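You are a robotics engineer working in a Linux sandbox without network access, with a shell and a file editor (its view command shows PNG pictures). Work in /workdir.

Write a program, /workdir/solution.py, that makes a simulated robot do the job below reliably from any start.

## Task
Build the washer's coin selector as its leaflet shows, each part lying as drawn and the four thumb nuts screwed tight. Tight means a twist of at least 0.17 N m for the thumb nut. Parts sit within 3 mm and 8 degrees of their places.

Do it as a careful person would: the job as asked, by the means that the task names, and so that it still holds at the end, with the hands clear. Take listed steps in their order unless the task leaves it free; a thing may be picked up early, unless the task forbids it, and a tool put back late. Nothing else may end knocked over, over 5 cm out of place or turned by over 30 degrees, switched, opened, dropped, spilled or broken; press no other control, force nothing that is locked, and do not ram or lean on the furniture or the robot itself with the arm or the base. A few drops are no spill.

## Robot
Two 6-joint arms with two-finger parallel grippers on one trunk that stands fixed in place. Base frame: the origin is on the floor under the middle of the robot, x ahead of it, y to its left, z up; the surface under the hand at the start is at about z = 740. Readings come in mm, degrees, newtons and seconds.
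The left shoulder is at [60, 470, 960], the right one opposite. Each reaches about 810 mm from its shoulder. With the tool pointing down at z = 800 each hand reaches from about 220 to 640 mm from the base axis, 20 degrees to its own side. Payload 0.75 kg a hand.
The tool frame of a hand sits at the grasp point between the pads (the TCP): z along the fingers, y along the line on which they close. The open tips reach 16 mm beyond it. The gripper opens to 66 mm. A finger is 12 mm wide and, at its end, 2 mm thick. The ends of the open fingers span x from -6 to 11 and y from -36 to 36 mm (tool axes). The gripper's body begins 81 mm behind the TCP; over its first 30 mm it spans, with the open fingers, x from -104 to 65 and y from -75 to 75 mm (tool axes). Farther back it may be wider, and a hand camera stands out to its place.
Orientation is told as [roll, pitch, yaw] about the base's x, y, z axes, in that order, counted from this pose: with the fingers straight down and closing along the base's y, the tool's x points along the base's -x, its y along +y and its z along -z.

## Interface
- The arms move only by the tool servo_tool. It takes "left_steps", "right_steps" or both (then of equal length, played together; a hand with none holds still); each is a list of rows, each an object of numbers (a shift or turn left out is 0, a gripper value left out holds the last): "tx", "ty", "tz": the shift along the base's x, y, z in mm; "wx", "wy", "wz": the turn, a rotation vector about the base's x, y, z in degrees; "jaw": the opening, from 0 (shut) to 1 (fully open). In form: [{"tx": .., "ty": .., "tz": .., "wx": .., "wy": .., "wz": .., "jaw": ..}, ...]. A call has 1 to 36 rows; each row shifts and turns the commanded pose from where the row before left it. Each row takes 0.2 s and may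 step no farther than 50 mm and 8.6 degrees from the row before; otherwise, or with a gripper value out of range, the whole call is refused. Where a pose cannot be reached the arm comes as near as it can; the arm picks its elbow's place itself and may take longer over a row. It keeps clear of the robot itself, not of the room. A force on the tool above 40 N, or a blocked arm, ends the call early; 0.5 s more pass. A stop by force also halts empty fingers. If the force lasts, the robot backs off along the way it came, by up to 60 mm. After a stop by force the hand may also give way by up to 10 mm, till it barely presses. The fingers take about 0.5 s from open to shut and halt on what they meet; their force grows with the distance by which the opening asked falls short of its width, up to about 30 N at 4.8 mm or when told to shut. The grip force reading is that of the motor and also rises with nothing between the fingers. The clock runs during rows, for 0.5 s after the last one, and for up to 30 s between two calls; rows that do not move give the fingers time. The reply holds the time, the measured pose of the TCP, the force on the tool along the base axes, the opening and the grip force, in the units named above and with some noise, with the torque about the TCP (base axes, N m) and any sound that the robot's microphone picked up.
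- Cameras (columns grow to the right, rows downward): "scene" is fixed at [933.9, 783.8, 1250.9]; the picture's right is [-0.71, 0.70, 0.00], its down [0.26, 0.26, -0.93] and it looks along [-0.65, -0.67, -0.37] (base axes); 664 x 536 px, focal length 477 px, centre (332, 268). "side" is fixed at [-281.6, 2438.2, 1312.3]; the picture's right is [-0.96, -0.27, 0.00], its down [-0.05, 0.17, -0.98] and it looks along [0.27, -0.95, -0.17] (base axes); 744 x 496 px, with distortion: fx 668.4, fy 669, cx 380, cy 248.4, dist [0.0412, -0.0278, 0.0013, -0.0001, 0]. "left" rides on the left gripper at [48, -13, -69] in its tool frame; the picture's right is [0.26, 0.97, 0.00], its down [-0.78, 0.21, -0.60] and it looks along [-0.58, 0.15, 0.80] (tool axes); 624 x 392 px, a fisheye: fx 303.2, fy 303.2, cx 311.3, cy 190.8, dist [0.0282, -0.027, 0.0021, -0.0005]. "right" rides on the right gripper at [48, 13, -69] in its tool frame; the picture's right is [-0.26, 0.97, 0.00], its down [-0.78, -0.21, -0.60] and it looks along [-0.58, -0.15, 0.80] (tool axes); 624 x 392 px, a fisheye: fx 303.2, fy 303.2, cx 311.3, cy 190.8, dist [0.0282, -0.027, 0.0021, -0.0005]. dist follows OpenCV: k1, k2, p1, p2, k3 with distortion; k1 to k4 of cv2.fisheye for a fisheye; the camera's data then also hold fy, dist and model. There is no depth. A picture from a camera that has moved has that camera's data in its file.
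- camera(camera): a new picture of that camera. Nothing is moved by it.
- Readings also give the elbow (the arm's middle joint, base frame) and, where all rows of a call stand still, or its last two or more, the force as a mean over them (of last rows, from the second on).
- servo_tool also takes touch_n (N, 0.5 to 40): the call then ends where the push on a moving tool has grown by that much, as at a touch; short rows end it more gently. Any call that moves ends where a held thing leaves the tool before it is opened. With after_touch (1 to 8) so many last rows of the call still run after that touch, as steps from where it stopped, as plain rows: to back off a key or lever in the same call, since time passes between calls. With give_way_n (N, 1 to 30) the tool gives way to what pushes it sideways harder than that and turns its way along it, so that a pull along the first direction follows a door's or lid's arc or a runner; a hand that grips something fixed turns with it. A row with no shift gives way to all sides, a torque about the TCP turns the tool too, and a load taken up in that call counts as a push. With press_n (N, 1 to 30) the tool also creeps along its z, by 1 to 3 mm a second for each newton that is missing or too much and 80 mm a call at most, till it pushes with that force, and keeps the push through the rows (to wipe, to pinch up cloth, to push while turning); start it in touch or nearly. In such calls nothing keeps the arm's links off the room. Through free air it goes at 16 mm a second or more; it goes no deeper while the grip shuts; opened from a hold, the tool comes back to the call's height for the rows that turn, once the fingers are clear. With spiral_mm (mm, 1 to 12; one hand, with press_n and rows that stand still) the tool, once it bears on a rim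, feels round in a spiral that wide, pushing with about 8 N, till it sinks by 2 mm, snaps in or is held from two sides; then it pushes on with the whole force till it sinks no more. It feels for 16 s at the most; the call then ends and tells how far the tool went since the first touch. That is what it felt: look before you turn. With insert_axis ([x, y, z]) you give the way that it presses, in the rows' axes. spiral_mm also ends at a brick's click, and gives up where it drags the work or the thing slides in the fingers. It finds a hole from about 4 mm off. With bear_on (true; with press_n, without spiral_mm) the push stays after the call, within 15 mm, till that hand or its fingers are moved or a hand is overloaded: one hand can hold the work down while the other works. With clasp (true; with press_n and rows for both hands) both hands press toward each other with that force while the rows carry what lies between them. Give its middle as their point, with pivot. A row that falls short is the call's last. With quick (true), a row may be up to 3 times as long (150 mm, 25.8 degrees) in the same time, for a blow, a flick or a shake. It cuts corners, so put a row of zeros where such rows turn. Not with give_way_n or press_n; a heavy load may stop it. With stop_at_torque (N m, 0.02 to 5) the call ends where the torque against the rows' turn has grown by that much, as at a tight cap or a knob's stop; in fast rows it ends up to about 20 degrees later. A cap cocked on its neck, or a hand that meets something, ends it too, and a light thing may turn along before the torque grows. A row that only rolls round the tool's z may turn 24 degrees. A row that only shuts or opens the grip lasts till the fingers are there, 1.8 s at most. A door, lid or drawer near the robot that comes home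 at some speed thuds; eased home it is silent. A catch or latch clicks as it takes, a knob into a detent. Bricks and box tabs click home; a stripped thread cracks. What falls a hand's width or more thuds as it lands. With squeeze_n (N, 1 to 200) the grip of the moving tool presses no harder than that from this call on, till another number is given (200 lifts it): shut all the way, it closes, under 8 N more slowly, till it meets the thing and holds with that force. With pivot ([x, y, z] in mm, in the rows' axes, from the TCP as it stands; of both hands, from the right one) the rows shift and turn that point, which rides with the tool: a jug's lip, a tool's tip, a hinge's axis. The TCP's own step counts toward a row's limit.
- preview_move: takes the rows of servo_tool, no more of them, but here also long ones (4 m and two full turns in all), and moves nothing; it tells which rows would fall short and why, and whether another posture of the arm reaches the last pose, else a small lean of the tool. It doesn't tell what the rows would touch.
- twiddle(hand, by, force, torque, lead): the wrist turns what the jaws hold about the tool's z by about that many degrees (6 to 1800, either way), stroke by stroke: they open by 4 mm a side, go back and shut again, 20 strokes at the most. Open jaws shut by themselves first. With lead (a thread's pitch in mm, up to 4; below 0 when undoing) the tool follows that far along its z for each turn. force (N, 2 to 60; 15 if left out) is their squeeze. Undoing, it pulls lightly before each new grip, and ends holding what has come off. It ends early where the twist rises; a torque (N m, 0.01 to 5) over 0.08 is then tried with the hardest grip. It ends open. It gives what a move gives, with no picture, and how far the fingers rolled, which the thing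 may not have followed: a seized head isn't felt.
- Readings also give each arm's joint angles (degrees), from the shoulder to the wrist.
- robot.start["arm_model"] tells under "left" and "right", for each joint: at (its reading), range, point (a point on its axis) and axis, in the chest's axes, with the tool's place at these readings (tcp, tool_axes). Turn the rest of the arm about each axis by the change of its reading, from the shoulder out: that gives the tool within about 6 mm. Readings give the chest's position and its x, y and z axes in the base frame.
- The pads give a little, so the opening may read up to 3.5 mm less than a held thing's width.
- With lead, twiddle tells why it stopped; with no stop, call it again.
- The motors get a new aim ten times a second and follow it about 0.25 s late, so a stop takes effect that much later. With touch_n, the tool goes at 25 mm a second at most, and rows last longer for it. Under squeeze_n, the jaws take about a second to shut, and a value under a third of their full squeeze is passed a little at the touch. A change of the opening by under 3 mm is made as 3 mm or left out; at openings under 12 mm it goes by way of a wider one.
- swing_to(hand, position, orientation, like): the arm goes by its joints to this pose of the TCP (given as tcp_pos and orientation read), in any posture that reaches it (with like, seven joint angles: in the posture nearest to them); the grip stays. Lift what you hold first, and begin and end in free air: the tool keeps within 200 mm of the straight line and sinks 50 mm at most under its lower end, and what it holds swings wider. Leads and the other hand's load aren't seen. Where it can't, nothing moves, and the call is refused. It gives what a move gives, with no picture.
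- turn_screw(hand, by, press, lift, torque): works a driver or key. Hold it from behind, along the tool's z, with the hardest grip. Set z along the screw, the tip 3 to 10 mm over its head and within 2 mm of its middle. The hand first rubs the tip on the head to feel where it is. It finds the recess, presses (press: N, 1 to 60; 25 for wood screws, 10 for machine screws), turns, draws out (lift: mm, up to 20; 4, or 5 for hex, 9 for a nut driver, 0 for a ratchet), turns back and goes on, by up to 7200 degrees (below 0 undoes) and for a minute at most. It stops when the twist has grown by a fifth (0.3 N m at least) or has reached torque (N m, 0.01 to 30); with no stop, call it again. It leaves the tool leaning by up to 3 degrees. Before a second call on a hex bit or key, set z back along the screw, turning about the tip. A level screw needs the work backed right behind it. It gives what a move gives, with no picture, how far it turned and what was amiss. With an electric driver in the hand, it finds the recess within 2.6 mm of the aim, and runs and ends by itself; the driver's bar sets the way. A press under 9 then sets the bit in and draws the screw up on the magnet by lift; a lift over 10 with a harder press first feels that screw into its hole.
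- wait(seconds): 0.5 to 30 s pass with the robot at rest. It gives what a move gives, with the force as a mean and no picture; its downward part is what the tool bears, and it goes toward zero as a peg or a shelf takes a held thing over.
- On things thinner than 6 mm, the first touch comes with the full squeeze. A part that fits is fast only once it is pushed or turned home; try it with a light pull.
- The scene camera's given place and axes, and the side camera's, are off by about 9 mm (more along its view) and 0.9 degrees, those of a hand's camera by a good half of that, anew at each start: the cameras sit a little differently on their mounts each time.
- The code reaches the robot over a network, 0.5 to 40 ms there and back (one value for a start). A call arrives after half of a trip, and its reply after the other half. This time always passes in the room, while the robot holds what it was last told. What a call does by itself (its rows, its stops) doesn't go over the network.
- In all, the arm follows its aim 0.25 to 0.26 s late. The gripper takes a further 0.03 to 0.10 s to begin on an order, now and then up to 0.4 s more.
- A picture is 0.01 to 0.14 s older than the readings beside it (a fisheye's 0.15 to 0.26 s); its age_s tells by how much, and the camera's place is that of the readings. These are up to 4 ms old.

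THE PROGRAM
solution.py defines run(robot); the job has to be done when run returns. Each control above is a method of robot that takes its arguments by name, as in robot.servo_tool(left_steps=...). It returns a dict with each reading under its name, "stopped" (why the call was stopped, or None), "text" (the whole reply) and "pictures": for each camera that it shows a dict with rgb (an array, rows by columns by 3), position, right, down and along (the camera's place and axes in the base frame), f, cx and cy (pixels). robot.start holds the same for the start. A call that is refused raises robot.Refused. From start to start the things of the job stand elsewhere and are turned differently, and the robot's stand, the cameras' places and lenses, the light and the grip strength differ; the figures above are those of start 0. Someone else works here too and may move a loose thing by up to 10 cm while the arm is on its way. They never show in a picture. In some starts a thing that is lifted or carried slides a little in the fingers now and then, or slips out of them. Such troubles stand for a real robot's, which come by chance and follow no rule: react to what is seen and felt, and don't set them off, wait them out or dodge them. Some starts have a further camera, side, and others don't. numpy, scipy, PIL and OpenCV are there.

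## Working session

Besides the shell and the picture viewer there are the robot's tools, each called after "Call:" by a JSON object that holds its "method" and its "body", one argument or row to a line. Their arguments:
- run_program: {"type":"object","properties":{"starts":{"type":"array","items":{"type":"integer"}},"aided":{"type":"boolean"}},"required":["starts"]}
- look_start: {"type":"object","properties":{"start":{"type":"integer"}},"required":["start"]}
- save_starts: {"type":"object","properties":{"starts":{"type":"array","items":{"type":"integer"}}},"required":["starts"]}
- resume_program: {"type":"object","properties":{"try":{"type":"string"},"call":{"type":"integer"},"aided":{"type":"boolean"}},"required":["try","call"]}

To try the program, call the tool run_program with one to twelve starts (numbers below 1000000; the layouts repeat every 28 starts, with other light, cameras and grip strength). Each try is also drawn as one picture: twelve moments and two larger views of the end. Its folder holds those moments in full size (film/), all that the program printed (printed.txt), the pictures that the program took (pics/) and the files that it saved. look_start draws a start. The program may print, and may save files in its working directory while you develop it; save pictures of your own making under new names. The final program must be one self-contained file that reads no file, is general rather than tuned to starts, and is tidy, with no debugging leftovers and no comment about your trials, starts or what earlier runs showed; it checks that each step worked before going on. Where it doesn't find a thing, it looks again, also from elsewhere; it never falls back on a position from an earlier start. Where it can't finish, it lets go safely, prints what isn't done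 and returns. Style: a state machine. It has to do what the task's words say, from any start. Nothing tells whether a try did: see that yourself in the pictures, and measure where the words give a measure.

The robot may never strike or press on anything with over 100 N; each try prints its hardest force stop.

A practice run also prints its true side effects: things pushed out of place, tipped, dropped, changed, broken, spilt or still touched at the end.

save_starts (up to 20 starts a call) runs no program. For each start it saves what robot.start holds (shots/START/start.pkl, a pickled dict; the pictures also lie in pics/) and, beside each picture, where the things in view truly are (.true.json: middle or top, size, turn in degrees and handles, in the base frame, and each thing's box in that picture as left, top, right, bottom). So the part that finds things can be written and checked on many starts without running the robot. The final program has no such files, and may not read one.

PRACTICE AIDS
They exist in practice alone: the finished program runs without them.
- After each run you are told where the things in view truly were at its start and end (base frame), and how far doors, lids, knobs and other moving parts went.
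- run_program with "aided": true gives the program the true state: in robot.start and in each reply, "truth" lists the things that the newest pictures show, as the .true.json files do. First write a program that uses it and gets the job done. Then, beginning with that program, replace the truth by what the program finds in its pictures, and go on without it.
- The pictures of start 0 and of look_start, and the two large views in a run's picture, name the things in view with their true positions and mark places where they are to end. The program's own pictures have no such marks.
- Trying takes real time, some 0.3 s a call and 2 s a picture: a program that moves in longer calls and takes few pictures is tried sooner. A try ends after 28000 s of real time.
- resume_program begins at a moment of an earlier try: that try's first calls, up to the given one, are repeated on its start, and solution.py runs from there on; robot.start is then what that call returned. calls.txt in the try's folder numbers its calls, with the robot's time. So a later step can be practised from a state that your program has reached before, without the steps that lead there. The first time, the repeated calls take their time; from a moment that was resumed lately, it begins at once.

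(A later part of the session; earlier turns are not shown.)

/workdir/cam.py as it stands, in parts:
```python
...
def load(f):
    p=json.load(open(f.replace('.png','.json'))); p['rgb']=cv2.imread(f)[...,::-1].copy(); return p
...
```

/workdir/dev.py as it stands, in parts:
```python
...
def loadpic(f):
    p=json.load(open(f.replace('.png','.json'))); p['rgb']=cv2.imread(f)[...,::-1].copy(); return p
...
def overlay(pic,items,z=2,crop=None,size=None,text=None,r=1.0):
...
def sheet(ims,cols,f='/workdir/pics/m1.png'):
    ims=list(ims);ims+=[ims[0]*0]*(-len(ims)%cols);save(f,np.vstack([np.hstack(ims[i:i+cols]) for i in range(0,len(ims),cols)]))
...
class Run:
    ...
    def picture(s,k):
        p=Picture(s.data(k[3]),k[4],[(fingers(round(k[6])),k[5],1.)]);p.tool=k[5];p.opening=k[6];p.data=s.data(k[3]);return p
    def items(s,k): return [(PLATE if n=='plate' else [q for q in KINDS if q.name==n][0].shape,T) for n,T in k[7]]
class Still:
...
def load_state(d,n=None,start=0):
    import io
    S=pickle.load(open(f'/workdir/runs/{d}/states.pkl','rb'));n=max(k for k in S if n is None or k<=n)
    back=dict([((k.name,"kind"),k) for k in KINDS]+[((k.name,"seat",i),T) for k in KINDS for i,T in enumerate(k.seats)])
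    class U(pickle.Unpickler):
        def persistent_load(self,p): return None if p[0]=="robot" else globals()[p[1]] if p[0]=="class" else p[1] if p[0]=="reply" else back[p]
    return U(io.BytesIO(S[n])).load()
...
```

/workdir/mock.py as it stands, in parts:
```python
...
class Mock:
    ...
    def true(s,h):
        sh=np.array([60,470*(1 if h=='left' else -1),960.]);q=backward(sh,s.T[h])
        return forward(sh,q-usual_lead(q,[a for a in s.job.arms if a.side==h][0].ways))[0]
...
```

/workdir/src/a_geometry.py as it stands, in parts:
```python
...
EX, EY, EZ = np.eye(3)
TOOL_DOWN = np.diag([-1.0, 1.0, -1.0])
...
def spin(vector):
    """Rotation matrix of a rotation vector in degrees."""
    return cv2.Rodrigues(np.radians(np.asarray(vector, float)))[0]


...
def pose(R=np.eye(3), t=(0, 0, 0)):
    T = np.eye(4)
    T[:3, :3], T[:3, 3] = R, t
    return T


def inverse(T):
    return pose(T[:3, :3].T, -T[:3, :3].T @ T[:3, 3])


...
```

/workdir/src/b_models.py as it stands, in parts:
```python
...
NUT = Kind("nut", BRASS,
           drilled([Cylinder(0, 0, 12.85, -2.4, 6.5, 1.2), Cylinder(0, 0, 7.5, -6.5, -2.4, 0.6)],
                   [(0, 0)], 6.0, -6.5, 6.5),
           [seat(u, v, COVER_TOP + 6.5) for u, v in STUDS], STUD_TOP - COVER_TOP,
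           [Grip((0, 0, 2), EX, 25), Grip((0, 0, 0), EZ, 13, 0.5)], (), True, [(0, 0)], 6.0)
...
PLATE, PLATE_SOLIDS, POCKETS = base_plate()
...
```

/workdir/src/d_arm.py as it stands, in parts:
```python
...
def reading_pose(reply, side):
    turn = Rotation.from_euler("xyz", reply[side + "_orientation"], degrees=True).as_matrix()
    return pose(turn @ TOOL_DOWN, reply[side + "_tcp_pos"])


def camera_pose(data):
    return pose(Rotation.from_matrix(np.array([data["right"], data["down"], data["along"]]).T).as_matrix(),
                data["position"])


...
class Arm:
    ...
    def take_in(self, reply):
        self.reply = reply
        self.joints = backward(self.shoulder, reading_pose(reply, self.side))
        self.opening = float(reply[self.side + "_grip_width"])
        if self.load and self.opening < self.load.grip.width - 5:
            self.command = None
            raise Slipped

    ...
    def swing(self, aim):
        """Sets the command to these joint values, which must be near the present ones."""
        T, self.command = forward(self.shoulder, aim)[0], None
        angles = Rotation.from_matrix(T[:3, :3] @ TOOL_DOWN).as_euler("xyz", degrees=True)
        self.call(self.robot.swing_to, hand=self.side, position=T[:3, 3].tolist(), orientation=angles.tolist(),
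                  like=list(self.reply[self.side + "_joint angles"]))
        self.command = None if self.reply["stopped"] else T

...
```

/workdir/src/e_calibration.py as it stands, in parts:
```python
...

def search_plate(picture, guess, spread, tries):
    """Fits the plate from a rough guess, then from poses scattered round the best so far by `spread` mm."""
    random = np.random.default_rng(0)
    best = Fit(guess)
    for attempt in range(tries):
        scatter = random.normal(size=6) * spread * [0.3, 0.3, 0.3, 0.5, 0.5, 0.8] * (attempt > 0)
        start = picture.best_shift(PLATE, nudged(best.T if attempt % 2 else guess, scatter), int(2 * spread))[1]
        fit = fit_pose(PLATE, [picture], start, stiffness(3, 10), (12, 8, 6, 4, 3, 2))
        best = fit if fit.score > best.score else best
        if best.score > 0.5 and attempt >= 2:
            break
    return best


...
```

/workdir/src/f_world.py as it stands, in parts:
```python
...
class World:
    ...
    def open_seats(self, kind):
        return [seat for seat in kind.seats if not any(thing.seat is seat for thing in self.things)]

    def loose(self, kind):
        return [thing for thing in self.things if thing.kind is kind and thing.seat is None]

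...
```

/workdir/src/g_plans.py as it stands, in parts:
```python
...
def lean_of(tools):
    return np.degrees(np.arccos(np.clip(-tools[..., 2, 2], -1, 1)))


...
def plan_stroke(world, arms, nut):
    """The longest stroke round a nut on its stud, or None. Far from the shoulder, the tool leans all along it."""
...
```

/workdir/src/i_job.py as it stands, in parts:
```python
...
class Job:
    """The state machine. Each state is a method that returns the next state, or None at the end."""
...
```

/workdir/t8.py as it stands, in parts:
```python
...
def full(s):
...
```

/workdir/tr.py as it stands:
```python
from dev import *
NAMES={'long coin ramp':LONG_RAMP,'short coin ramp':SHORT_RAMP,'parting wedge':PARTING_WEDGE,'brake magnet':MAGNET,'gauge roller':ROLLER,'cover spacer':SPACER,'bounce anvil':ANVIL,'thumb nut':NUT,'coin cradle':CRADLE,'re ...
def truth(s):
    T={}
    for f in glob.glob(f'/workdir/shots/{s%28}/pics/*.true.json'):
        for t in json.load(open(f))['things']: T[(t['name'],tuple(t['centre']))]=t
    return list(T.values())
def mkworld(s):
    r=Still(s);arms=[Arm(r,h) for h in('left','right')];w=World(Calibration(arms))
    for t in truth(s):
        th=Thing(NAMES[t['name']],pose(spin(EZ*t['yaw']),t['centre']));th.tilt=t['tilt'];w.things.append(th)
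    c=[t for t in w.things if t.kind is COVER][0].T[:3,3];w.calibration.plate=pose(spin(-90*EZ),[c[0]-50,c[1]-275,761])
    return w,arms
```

View /workdir/runs/039_start118/film.png

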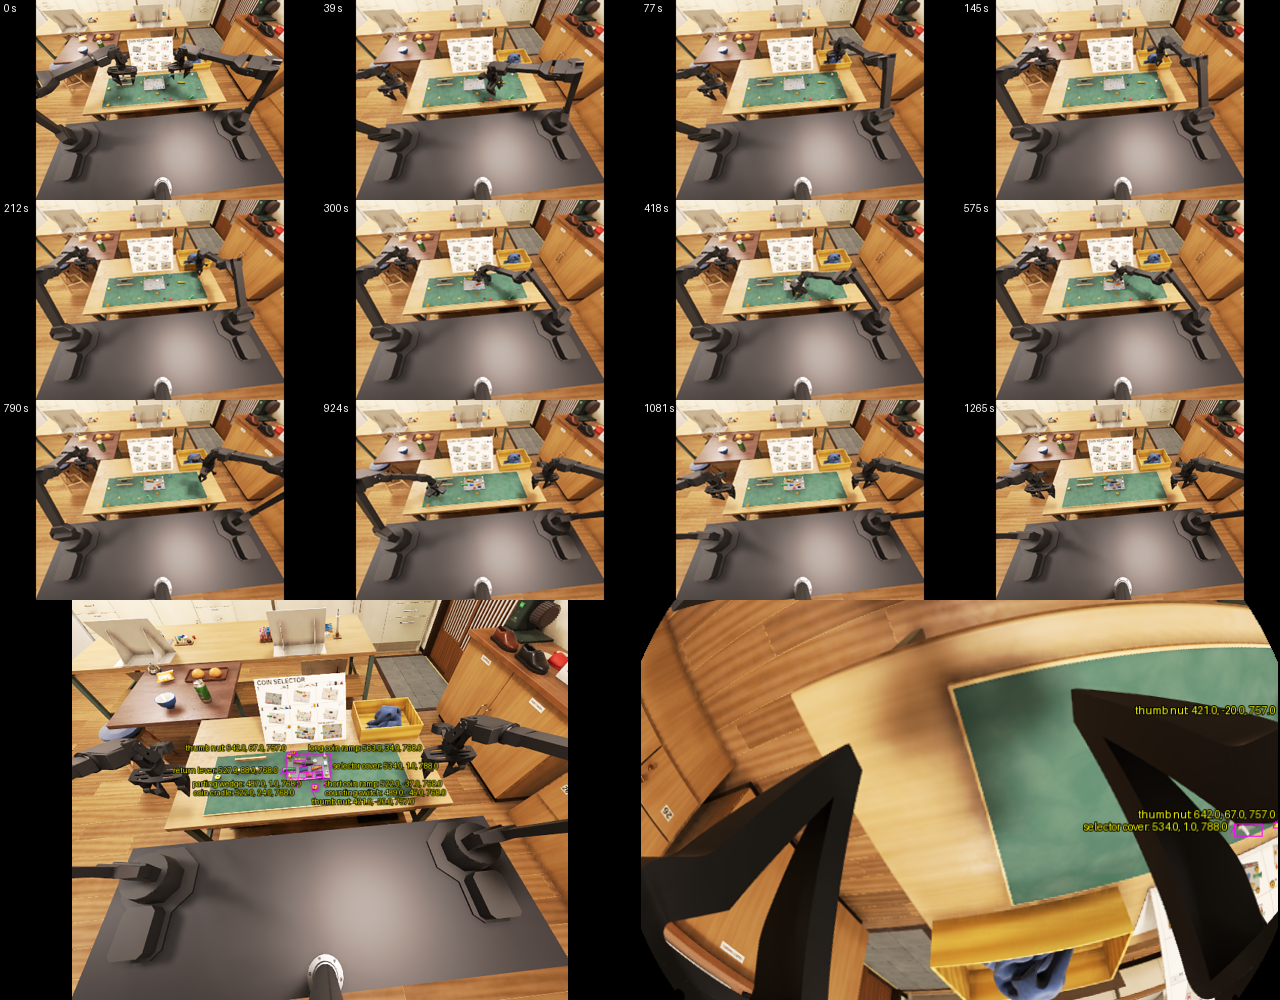

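View /workdir/runs/039_start129/film.png

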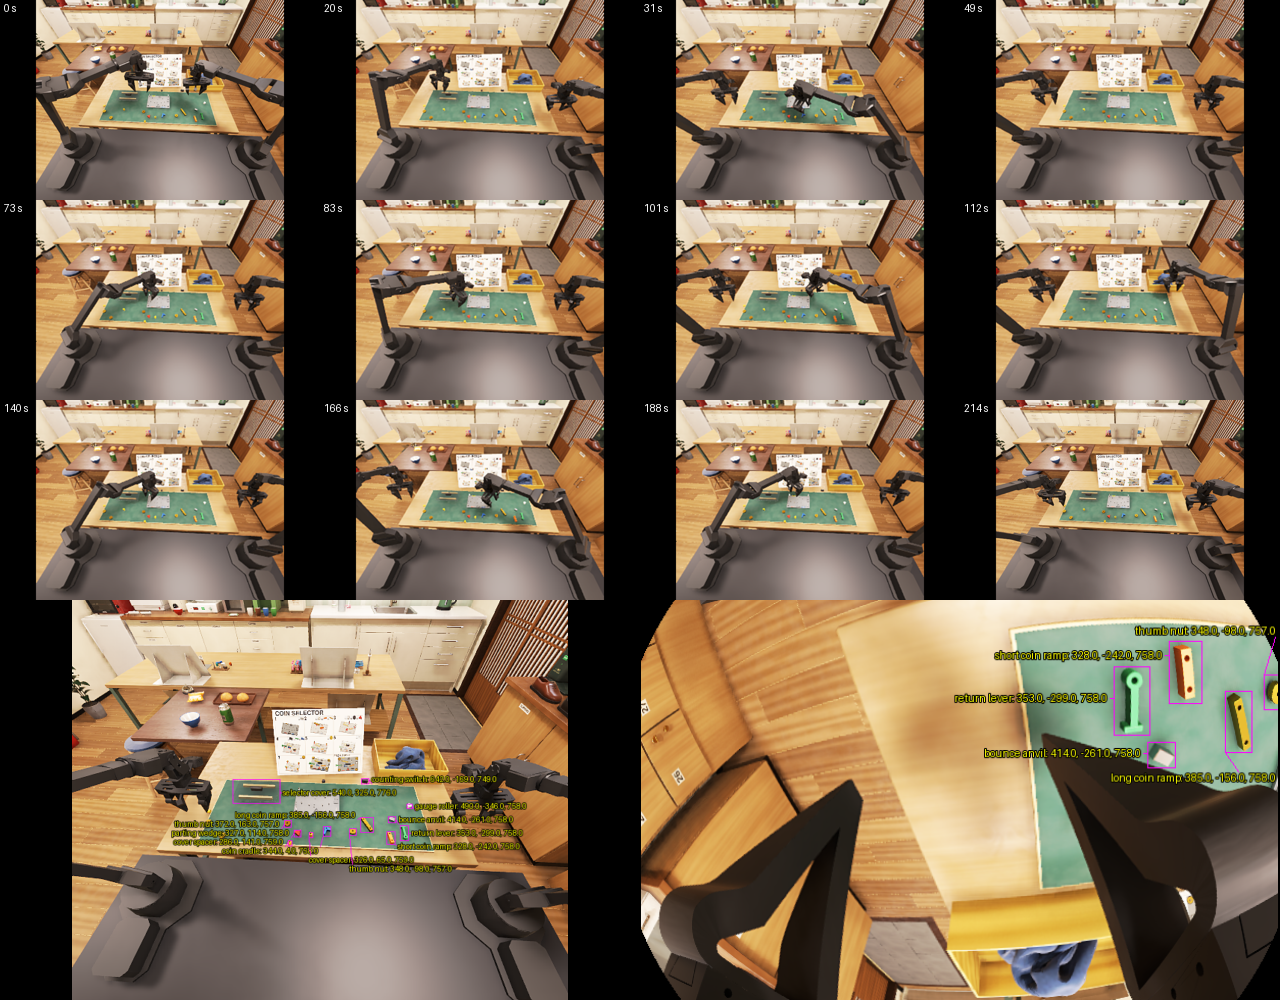

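```bash
cd /workdir && ls runs/039_start129/pics | grep png | tr '\n' ' '; cat runs/039_start129/pics/001_left.json 2>/dev/null; cat dev.py | sed -n 20,60p; cat t8.py | head -40; ls runs/039_start118/pics | grep png | tail -25 | tr '\n' ' '
```

```text
000_left.png 000_right.png 000_scene.png 000_side.png 006_left.png 008_left.png 010_left.png 013_left.png 015_left.png 018_left.png 020_left.png 023_left.png 026_right.png 028_right.png 030_right.png 033_right.png 035_right.png 038_right.png 040_right.png 043_right.png 046_left.png 048_left.png 051_left.png 053_left.png 056_left.png 058_left.png 060_left.png 063_left.png 065_left.png 068_left.png 070_left.png 073_left.png 075_left.png 078_right.png 081_right.png 083_right.png 086_right.png 088_right.png 090_right.png 093_right.png 095_right.png 098_left.png 100_left.png 103_left.png 105_left.png 108_left.png 110_left.png 112_left.png 114_left.png 117_left.png 119_left.png 121_left.png 124_left.png 126_left.png 128_right.png 131_right.png 133_right.png 135_right.png 137_right.png 140_right.png 142_right.png 144_right.png 147_left.png 149_left.png 152_left.png 154_left.png 156_left.png     if text:
        for i,l in enumerate(text.split('\n')): cv2.putText(im,l,(3,13+14*i),0,.45,(0,0,0),3);cv2.putText(im,l,(3,13+14*i),0,.45,(255,255,255),1)
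    return im
def sheet(ims,cols,f='/workdir/pics/m1.png'):
    ims=list(ims);ims+=[ims[0]*0]*(-len(ims)%cols);save(f,np.vstack([np.hstack(ims[i:i+cols]) for i in range(0,len(ims),cols)]))
def note(*a): print(*[f"{x:.2f}" if isinstance(x,(float,np.floating)) else x for x in a])
def keep(*a,**k): pass
class Run:
    def __init__(s,d):
        s.log=pickle.load(open(d+'/log.pkl','rb'));s.calls={e[1]:e for e in s.log if e[0]!='keep'};s.keeps=[e for e in s.log if e[0]=='keep']
    def data(s,n):
        p=dict(s.calls[n][3]['pic']);p['rgb']=cv2.imdecode(p['rgb'],1);return p
    def picture(s,k):
        p=Picture(s.data(k[3]),k[4],[(fingers(round(k[6])),k[5],1.)]);p.tool=k[5];p.opening=k[6];p.data=s.data(k[3]);return p
    def items(s,k): return [(PLATE if n=='plate' else [q for q in KINDS if q.name==n][0].shape,T) for n,T in k[7]]
class Still:
    def __init__(s,n): s.start=pickle.load(open(f'/workdir/shots/{n}/start.pkl','rb'))
def checkpoint(*a): pass
def load_state(d,n=None,start=0):
    import io
    S=pickle.load(open(f'/workdir/runs/{d}/states.pkl','rb'));n=max(k for k in S if n is None or k<=n)
    back=dict([((k.name,"kind"),k) for k in KINDS]+[((k.name,"seat",i),T) for k in KINDS for i,T in enumerate(k.seats)])
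    class U(pickle.Unpickler):
        def persistent_load(self,p): return None if p[0]=="robot" else globals()[p[1]] if p[0]=="class" else p[1] if p[0]=="reply" else back[p]
    return U(io.BytesIO(S[n])).load()
def wrap(d): return (d+180)%360-180
from tr import *
from multiprocessing import Pool
LEAF={0:(-138,215,-6.8),1:(38,239,6.8),2:(-25,242,-3),4:(-5,248,-6),9:(-48,258,-6),14:(-96,220,-5),18:(-7,237,-7),22:(-46,255,-1)}
def allrests(k): return [t[:3,:3]@r for r in rests_of(k) for t in k.twins]
def full(s):
    w,arms=mkworld(s);c=[t for t in w.things if t.kind is COVER][0].T[:3,3];w.calibration.plate=pose(spin(-90*EZ),[c[0]-55,c[1]-275,761]);w.mat=w.plate@pose(t=(0,-35,-10))
    u,v,a=LEAF.get(s,(-40,262,0));w.leaflet=w.mat@pose(spin(a*EZ)@spin(60*EX),(u,v,-7))
    for th in w.things:
        if th.tilt>60:
            out=w.outward(th.T[:3,3]);c=[]
            for up in allrests(th.kind):
                if abs(up[2])>.3 or abs(resting_height(th.kind,aligning(up,EZ),TABLE)-th.T[2,3])>1.6: continue
                for y in range(0,360,2):
                    R=spin(EZ*y)@aligning(up,EZ)
                    c.append(((0 if th.kind.is_round else abs(wrap(heading(R[:,0])-heading(th.T[:,0]))))+(1 if th.kind.is_round else .05)*angle(R[:,2],out),R))
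            th.T=pose(min(c,key=lambda c:c[0])[1],th.T[:3,3])
        elif th.tilt>3: th.T=pose(spin(np.cross(EZ,w.outward(th.T[:3,3]))*th.tilt)@th.T[:3,:3],th.T[:3,3])
    return w,arms
def job(s):
    w,arms=full(s);out=[];t0=time.time()
    for th in w.things:
        if KINDS.index(th.kind)>2 and gets_hemmed_in(w,arms,th):
            m=plan_relay(w,arms,th);out.append(f"ASIDE {th.kind.name} {th.T[:2,3]} {m and round(m.cost)}")
            if m: P=m.place.tool@inverse(m.hold.tool);th.T=settled(th.kind,P,MAT)
    for k in KINDS:
        things=w.loose(k);things.sort(key=lambda t:-t.T[1,3]);seats=sorted(k.seats,key=lambda T:T[0,3])
        for th,seat in zip(things,seats):
            line=[]
            for n in range(4):
                m=plan_move(w,arms,th,seat,5.*(1+n))
                if not m: line.append('NONE');break
                line.append(f"{m.arm.side[0]}{m.cost:.0f}({lean_of(m.pick.tool):.0f},{lean_of(m.place.tool):.0f},w{m.hold.grip.width})")
                if m.to_seat: break
                P=m.place.tool@inverse(m.hold.tool);ups=[EZ,-EZ,unit(P[2,:3]*[1,1,0])] if k.is_round else allrests(k)
                up=max(ups,key=lambda u:u@P[2,:3]);R=aligning(P[:3,:3]@up,EZ)@P[:3,:3];th.T=pose(R,[*P[:2,3],resting_height(k,R,MAT)])
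                line[-1]+=f">{P[:2,3].round().astype(int)}s{angle(up,P[2,:3]):.0f}T{angle(R[:,2],EZ):.0f}"
            if len(line)>2 or not m or m.cost>12 or float(line[0][1:line[0].index("(")])>14: out.append(k.name+' '+' '.join(line))
            th.seat=seat
    return f'{s} ({time.time()-t0:.0f}s): '+' | '.join(out)
if __name__=='__main__':
818_left.png 821_left.png 823_left.png 826_left.png 829_left.png 832_left.png 834_left.png 836_left.png 839_left.png 842_left.png 844_left.png 848_left.png 851_left.png 853_left.png 856_left.png 858_left.png 861_left.png 864_left.png 867_left.png 870_left.png 873_left.png 875_left.png 877_left.png 880_left.png 882_left.png 
```

```bash
cd /workdir && cat runs/039_start129/pics/006_left.json; echo; cat runs/039_start129/pics/000_left.json; echo; cat > t70.py <<'EOF'
from dev import *
import dev
def pics(run):
    fs=sorted(glob.glob(f'/workdir/runs/{run}/pics/*_left.png')+glob.glob(f'/workdir/runs/{run}/pics/*_right.png'),key=lambda f:int(f.split('/')[-1].split('_')[0]))
    return fs
if __name__=='__main__':
    fs=pics(sys.argv[1])[2:][int(sys.argv[2]):int(sys.argv[3])]
    ims=[]
    for f in fs:
        im=cv2.imread(f)[::-1,::-1,::-1].copy();im=cv2.resize(im,None,fx=.62,fy=.62,interpolation=cv2.INTER_AREA);cv2.putText(im,f.split('/')[-1],(3,14),0,.5,(255,0,255),1);ims.append(im)
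    sheet(ims,4)
EOF
python3 t70.py 039_start129 0 29
```

```text
{"position": [270.2, 29.8, 995.4], "right": [0.7471, 0.6631, 0.0448], "down": [0.5774, -0.681, 0.4504], "along": [0.3291, -0.3107, -0.8917], "f": 303.2, "cx": 311.3, "cy": 190.8, "fy": 303.2, "dist": [0.0282, -0.027, 0.0021, -0.0005], "model": "fisheye", "age_s": 0.214}
{"position": [279.9, 119.4, 1120.7], "right": [-0.2524, 0.9676, 0.014], "down": [0.7811, 0.1951, 0.5931], "along": [0.5711, 0.1607, -0.805], "f": 303.2, "cx": 311.3, "cy": 190.8, "fy": 303.2, "dist": [0.0282, -0.027, 0.0021, -0.0005], "model": "fisheye", "age_s": 0.225}
```

View /workdir/pics/m1.png

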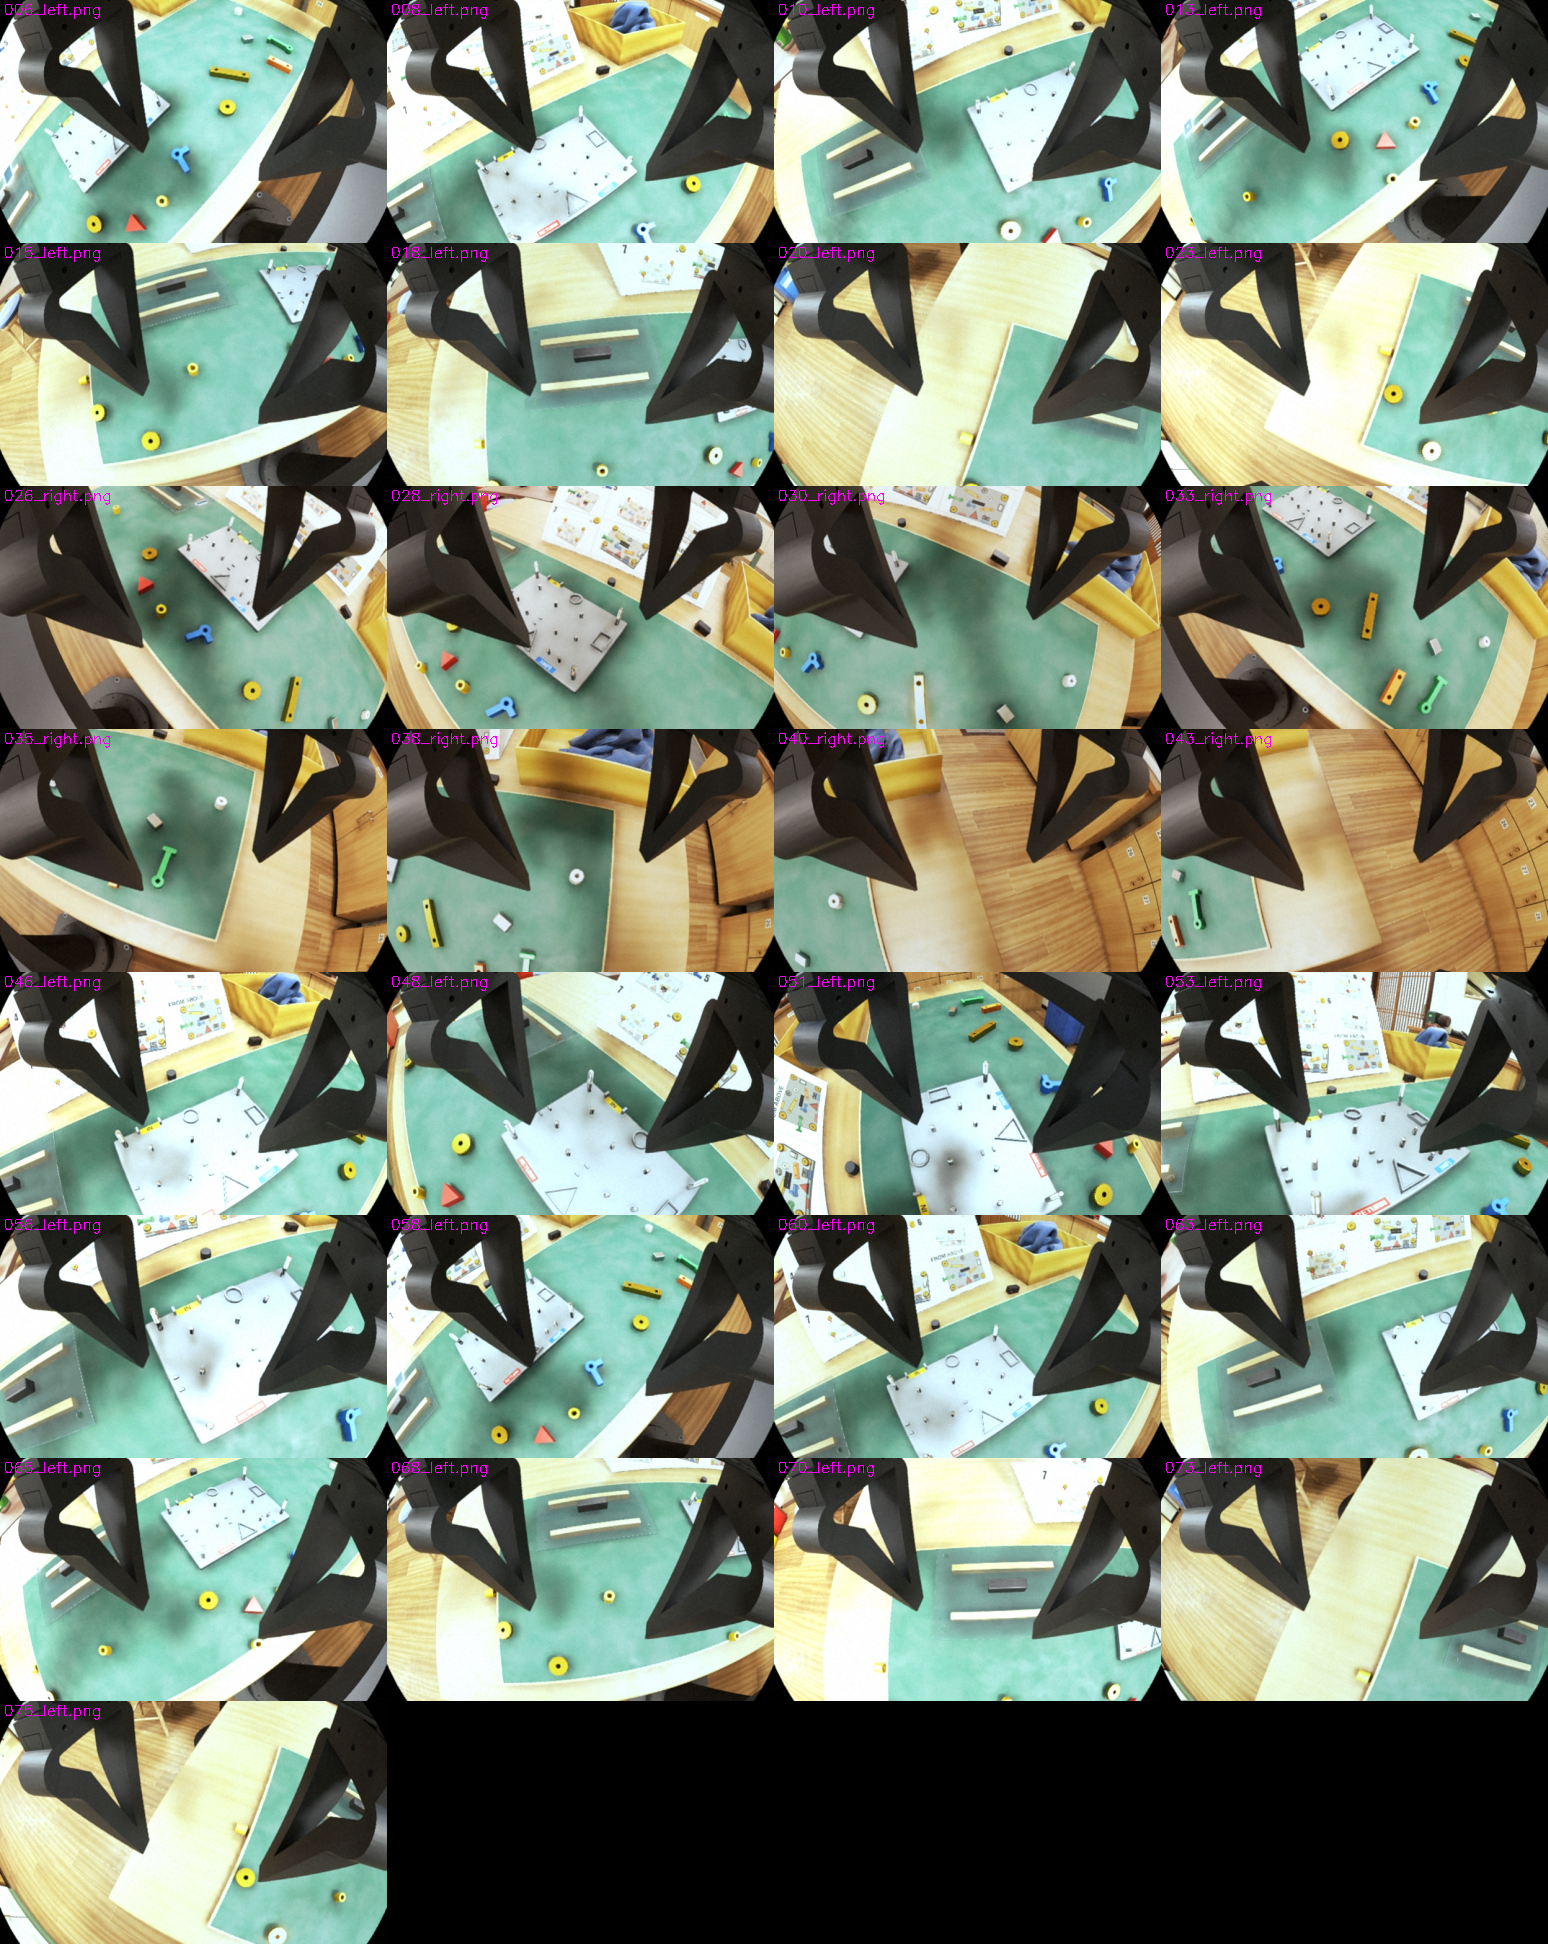

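```bash
cd /workdir && cat > t71.py <<'EOF'
"""replay the survey of a final-build run from its saved pictures"""
from t70 import *
class Replay:
    class Refused(Exception): pass
    def __init__(s,run):
        fs=pics(run);s.first={h:loadpic([f for f in fs[:2] if h in f][0]) for h in('left','right')};s.fs=fs[2:];s.i=0
        ref=Still(0).start
        s.mount={h:inverse(reading_pose(ref,h))@camera_pose(ref['pictures'][h]) for h in s.first}
        s.T={h:camera_pose(s.first[h])@inverse(s.mount[h]) for h in s.first};s.start={**s.reply(),'pictures':s.first}
    def reply(s):
        r=dict(stopped=None,text='')
        for h,T in s.T.items(): r.update({h+'_tcp_pos':T[:3,3],h+'_orientation':Rotation.from_matrix(T[:3,:3]@TOOL_DOWN).as_euler('xyz',degrees=True),h+'_grip_width':66.,h+'_joint angles':[0]*7})
        return r
    def swing_to(s,**k): return s.reply()
    servo_tool=swing_to
    def camera(s,camera):
        f=s.fs[s.i];assert camera in f,(camera,f);s.i+=1;p=loadpic(f);p['file']=f;s.T[camera]=camera_pose(p)@inverse(s.mount[camera]);return dict(pictures={camera:p})
time.sleep=lambda t:0
if __name__=='__main__':
    G=dev.__dict__;old=G['search_plate'];ims=[]
    def sp(picture,*a):
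        f=old(picture,*a);ims.append(overlay(picture,[(PLATE,f.T)],1.25,text=f"{f.score:.2f} faint {picture.faint:.1f}",r=.8));return f
    G['search_plate']=sp
    job=Job(Replay(sys.argv[1]));st=job.survey
    try:
        while st==job.survey: print('==');st=st()
    finally: sheet(ims[:6],2)
EOF
python3 t71.py 039_start129
```

```text
==
mount left [ 0.42 -0.13  0.18 -1.43 -3.51  9.36] 0.98
mount right [-0.25 -0.08 -0.08 -6.46 -5.62  2.08] 0.99
  plate 0.20 1048 [  -0.22    0.95    4.89  197.24 -188.06   -5.52]
  plate 0.21 1035 [ -2.     6.24   3.27 223.84 203.15 -43.89]
  plate 0.20 895 [  4.27   1.07   9.38 192.84 -76.95  11.09]
  plate 0.25 952 [   6.77   12.82    0.26  173.78 -145.02  -10.99]
  plate 0.26 339 [   1.62   13.31   -0.79  186.8  -113.34   25.18]
==
mount left [ 0.39 -0.15  0.16 -1.45 -3.51  9.39] 0.98
mount right [-0.25 -0.08 -0.08 -6.46 -5.62  2.1 ] 0.98
  plate 0.20 1048 [   0.69   -3.47   11.77  194.5  -160.04   18.42]
  plate 0.17 1019 [  6.29   5.45  10.2  169.04 237.2   -6.91]
  plate 0.20 896 [  5.55   0.51  11.12 205.66 -86.07  12.64]
  plate 0.25 869 [  11.39    7.89   18.98  186.98 -183.05   14.63]
  plate 0.26 464 [ -0.04   5.19   5.7  248.67 -81.98   3.74]
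==
mount left [ 0.39 -0.14  0.16 -1.46 -3.51  9.4 ] 0.98
mount right [-0.24 -0.07 -0.07 -6.46 -5.61  2.1 ] 0.98
  plate 0.22 1048 [  -5.57   -5.05    8.95  194.56 -158.36   10.9 ]
  plate 0.19 1042 [  1.88  -0.8    7.97 207.75 215.24  -9.19]
  plate 0.20 930 [  3.75   4.35  10.6  205.97 -70.54  -0.21]
  plate 0.22 1009 [  -0.75    3.29    7.23  195.31 -185.1    -0.51]
  plate 0.25 827 [  3.92  16.83  11.12 171.91 -59.97  15.12]
==
```

View /workdir/pics/m1.png

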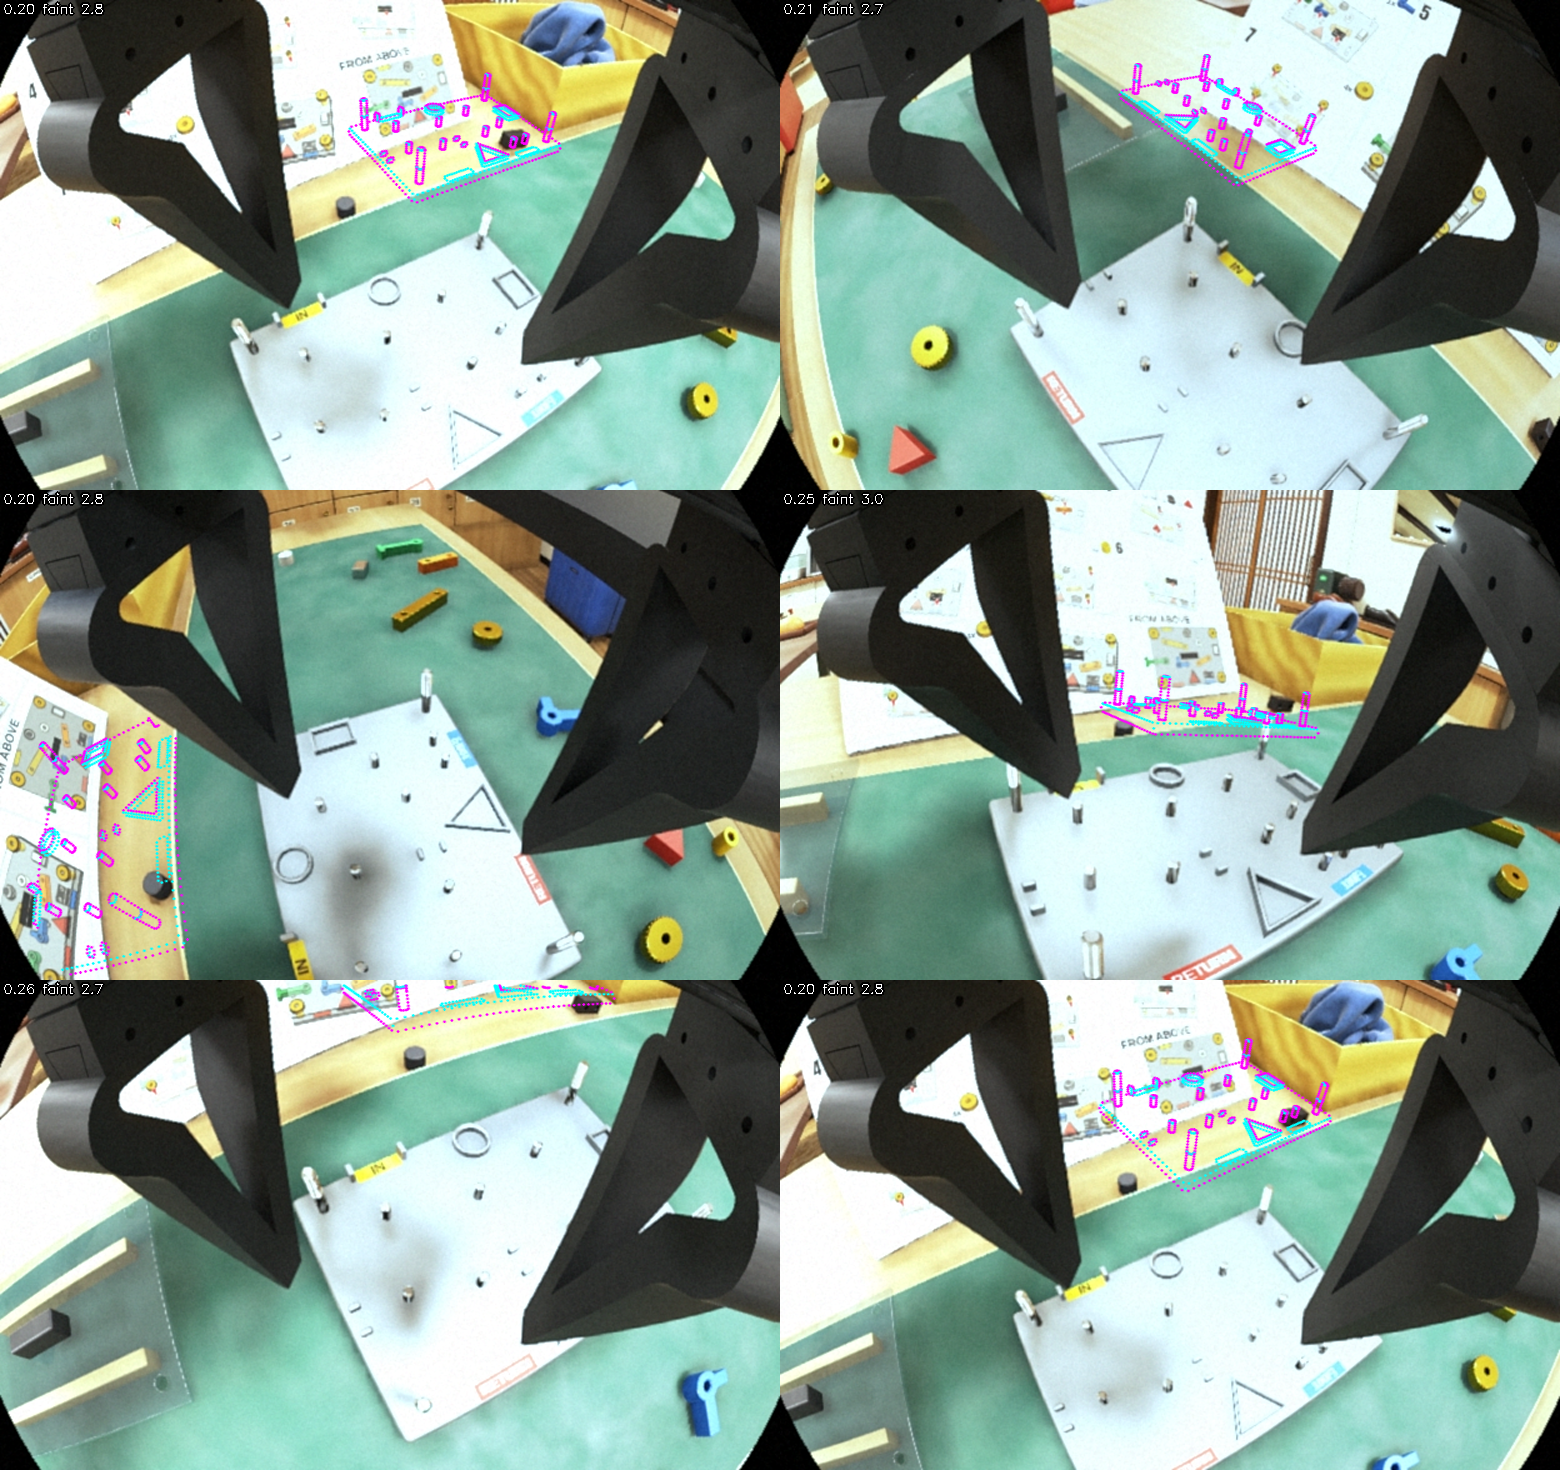

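```bash
cd /workdir && cat > t72.py <<'EOF'
from t8 import *
# stroke feasibility at the far studs, with the calibrations that earlier runs found
import os
offs=[]
for d in sorted(glob.glob('runs/03[2-7]_*')):
    try: job,_=load_state(d[5:])
    except Exception as e: continue
    for a in job.arms: offs.append((a.side,a.offsets.copy(),a.flange.copy()))
pickle.dump(offs,open('offs.pkl','wb'))
O=np.array([o[1] for o in offs]);print(len(O),'mean',O.mean(0),'sd',O.std(0),'min',O.min(0),'max',O.max(0))
w,arms=full(6)
for th in w.things:
    if th.kind is not NUT: th.seat=w.open_seats(th.kind)[0]
nut=w.loose(NUT)[0];nut.seat=NUT.seats[0];w.things=[t for t in w.things if t.seat is not None]
L=[o for o in offs if o[0]=='left'];R=[o for o in offs if o[0]=='right']
for x in (534,545,555):
    w.calibration.plate=pose(spin(-90*EZ),[x,0,761]);out=[]
    for l,r in zip(L,R):
        arms[0].offsets,arms[0].flange=l[1:];arms[1].offsets,arms[1].flange=r[1:]
        s=plan_stroke(w,arms,nut);out.append(f"{s.span}/{lean_of(s.tool):.0f}" if s else 'NONE')
    print(x,out)
EOF
python3 t72.py; python3 t70.py 039_start118 -16 10000; for n in 0 1 2 3 4 5 6 7 8 9 10 11 12 13 14 15 16 17 18 19 20 21 22 23 24 25 26 27; do python3 - $n <<'EOF'
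import sys,json,glob
n=sys.argv[1]
for f in glob.glob(f'/workdir/shots/{n}/**/*.true.json',recursive=True)[:4]:
    t=json.load(open(f));t=t if isinstance(t,list) else t.get('things',t)
    c=[x for x in t if 'selector cover' in str(x.get('name'))]
    if c: print(n,c[0]['middle'][:2],end='; ');break
EOF
done
```

```text
98 mean [-0.12  0.   -0.09 -0.03  0.41 -0.18] sd [0.98 0.33 0.36 2.35 1.3  2.58] min [-1.79 -0.96 -0.97 -5.95 -2.3  -5.68] max [2.56 0.82 0.96 4.7  3.37 5.41]
534 ['88/30', '88/30', '80/30', '88/30', '80/30', '80/30', '96/30', '80/30', '88/30', '80/30', '80/30', '88/30', '80/30', '88/30', '80/30', '88/30', '88/30', '80/30', '88/30', '88/30', '88/30', '96/30', '88/30', '80/30', '88/30', '88/30', '88/30', '80/30', '80/30', '80/30', '80/30', '96/30', '80/30', '88/30', '88/30', '96/30', '88/30', '88/30', '96/30', '88/30', '80/30', '80/30', '80/30', '80/30', '88/30', '88/30', '88/30', '96/30', '80/30']
545 ['88/35', '88/35', '88/35', '88/35', '88/35', '96/35', '96/35', '96/35', '88/35', '80/30', '88/35', '88/35', '88/35', '88/35', '88/35', '96/35', '88/35', '88/35', '88/35', '88/35', '88/35', '96/35', '96/35', '88/35', '96/35', '96/35', '88/35', '80/30', '96/35', '88/35', '96/35', '96/35', '88/35', '96/35', '88/35', '96/35', '96/35', '88/35', '96/35', '96/35', '88/35', '88/35', '96/35', '80/30', '88/35', '88/35', '88/35', '96/35', '88/35']
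555 ['80/35', '80/35', '80/35', '80/35', '80/35', '80/35', '80/35', '80/35', '80/35', '80/35', '80/35', '80/35', '80/35', '80/35', '80/35', '80/35', '80/35', '80/35', '80/35', '80/35', '80/35', '80/35', '80/35', '80/35', '80/35', '80/35', '80/35', '80/35', '80/35', '80/35', '80/35', '80/35', '80/35', '80/35', '80/35', '80/35', '80/35', '80/35', '80/35', '80/35', '80/35', '80/35', '80/35', '80/35', '80/35', '80/35', '80/35', '80/35', '80/35']Traceback (most recent call last):
  File "<stdin>", line 6, in <module>
KeyError: 'middle'
Traceback (most recent call last):
  File "<stdin>", line 6, in <module>
KeyError: 'middle'
Traceback (most recent call last):
  File "<stdin>", line 6, in <module>
KeyError: 'middle'
Traceback (most recent call last):
  File "<stdin>", line 6, in <module>
KeyError: 'middle'
Traceback (most recent call last):
  File "<stdin>", line 6, in <module>
KeyError: 'middle'
Traceback (most recent call last):
  File "<stdin>", line 6, in <module>
KeyError: 'middle'
Traceback (most recent call last):
  File "<stdin>", line 6, in <module>
KeyError: 'middle'
Traceback (most recent call last):
  File "<stdin>", line 6, in <module>
KeyError: 'middle'
Traceback (most recent call last):
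  File "<stdin>", line 6, in <module>
KeyError: 'middle'
Traceback (most recent call last):
  File "<stdin>", line 6, in <module>
KeyError: 'middle'
Traceback (most recent call last):
  File "<stdin>", line 6, in <module>
KeyError: 'middle'
Traceback (most recent call last):
  File "<stdin>", line 6, in <module>
KeyError: 'middle'
Traceback (most recent call last):
  File "<stdin>", line 6, in <module>
KeyError: 'middle'
Traceback (most recent call last):
  File "<stdin>", line 6, in <module>
KeyError: 'middle'
Traceback (most recent call last):
  File "<stdin>", line 6, in <module>
KeyError: 'middle'
Traceback (most recent call last):
  File "<stdin>", line 6, in <module>
KeyError: 'middle'
Traceback (most recent call last):
  File "<stdin>", line 6, in <module>
KeyError: 'middle'
Traceback (most recent call last):
  File "<stdin>", line 6, in <module>
KeyError: 'middle'
Traceback (most recent call last):
  File "<stdin>", line 6, in <module>
KeyError: 'middle'
Traceback (most recent call last):
  File "<stdin>", line 6, in <module>
KeyError: 'middle'
Traceback (most recent call last):
  File "<stdin>", line 6, in <module>
KeyError: 'middle'
Traceback (most recent call last):
  File "<stdin>", line 6, in <module>
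KeyError: 'middle'
Traceback (most recent call last):
  File "<stdin>", line 6, in <module>
KeyError: 'middle'
Traceback (most recent call last):
  File "<stdin>", line 6, in <module>
KeyError: 'middle'
Traceback (most recent call last):
  File "<stdin>", line 6, in <module>
KeyError: 'middle'
Traceback (most recent call last):
  File "<stdin>", line 6, in <module>
KeyError: 'middle'
Traceback (most recent call last):
  File "<stdin>", line 6, in <module>
KeyError: 'middle'
Traceback (most recent call last):
  File "<stdin>", line 6, in <module>
KeyError: 'middle'
```

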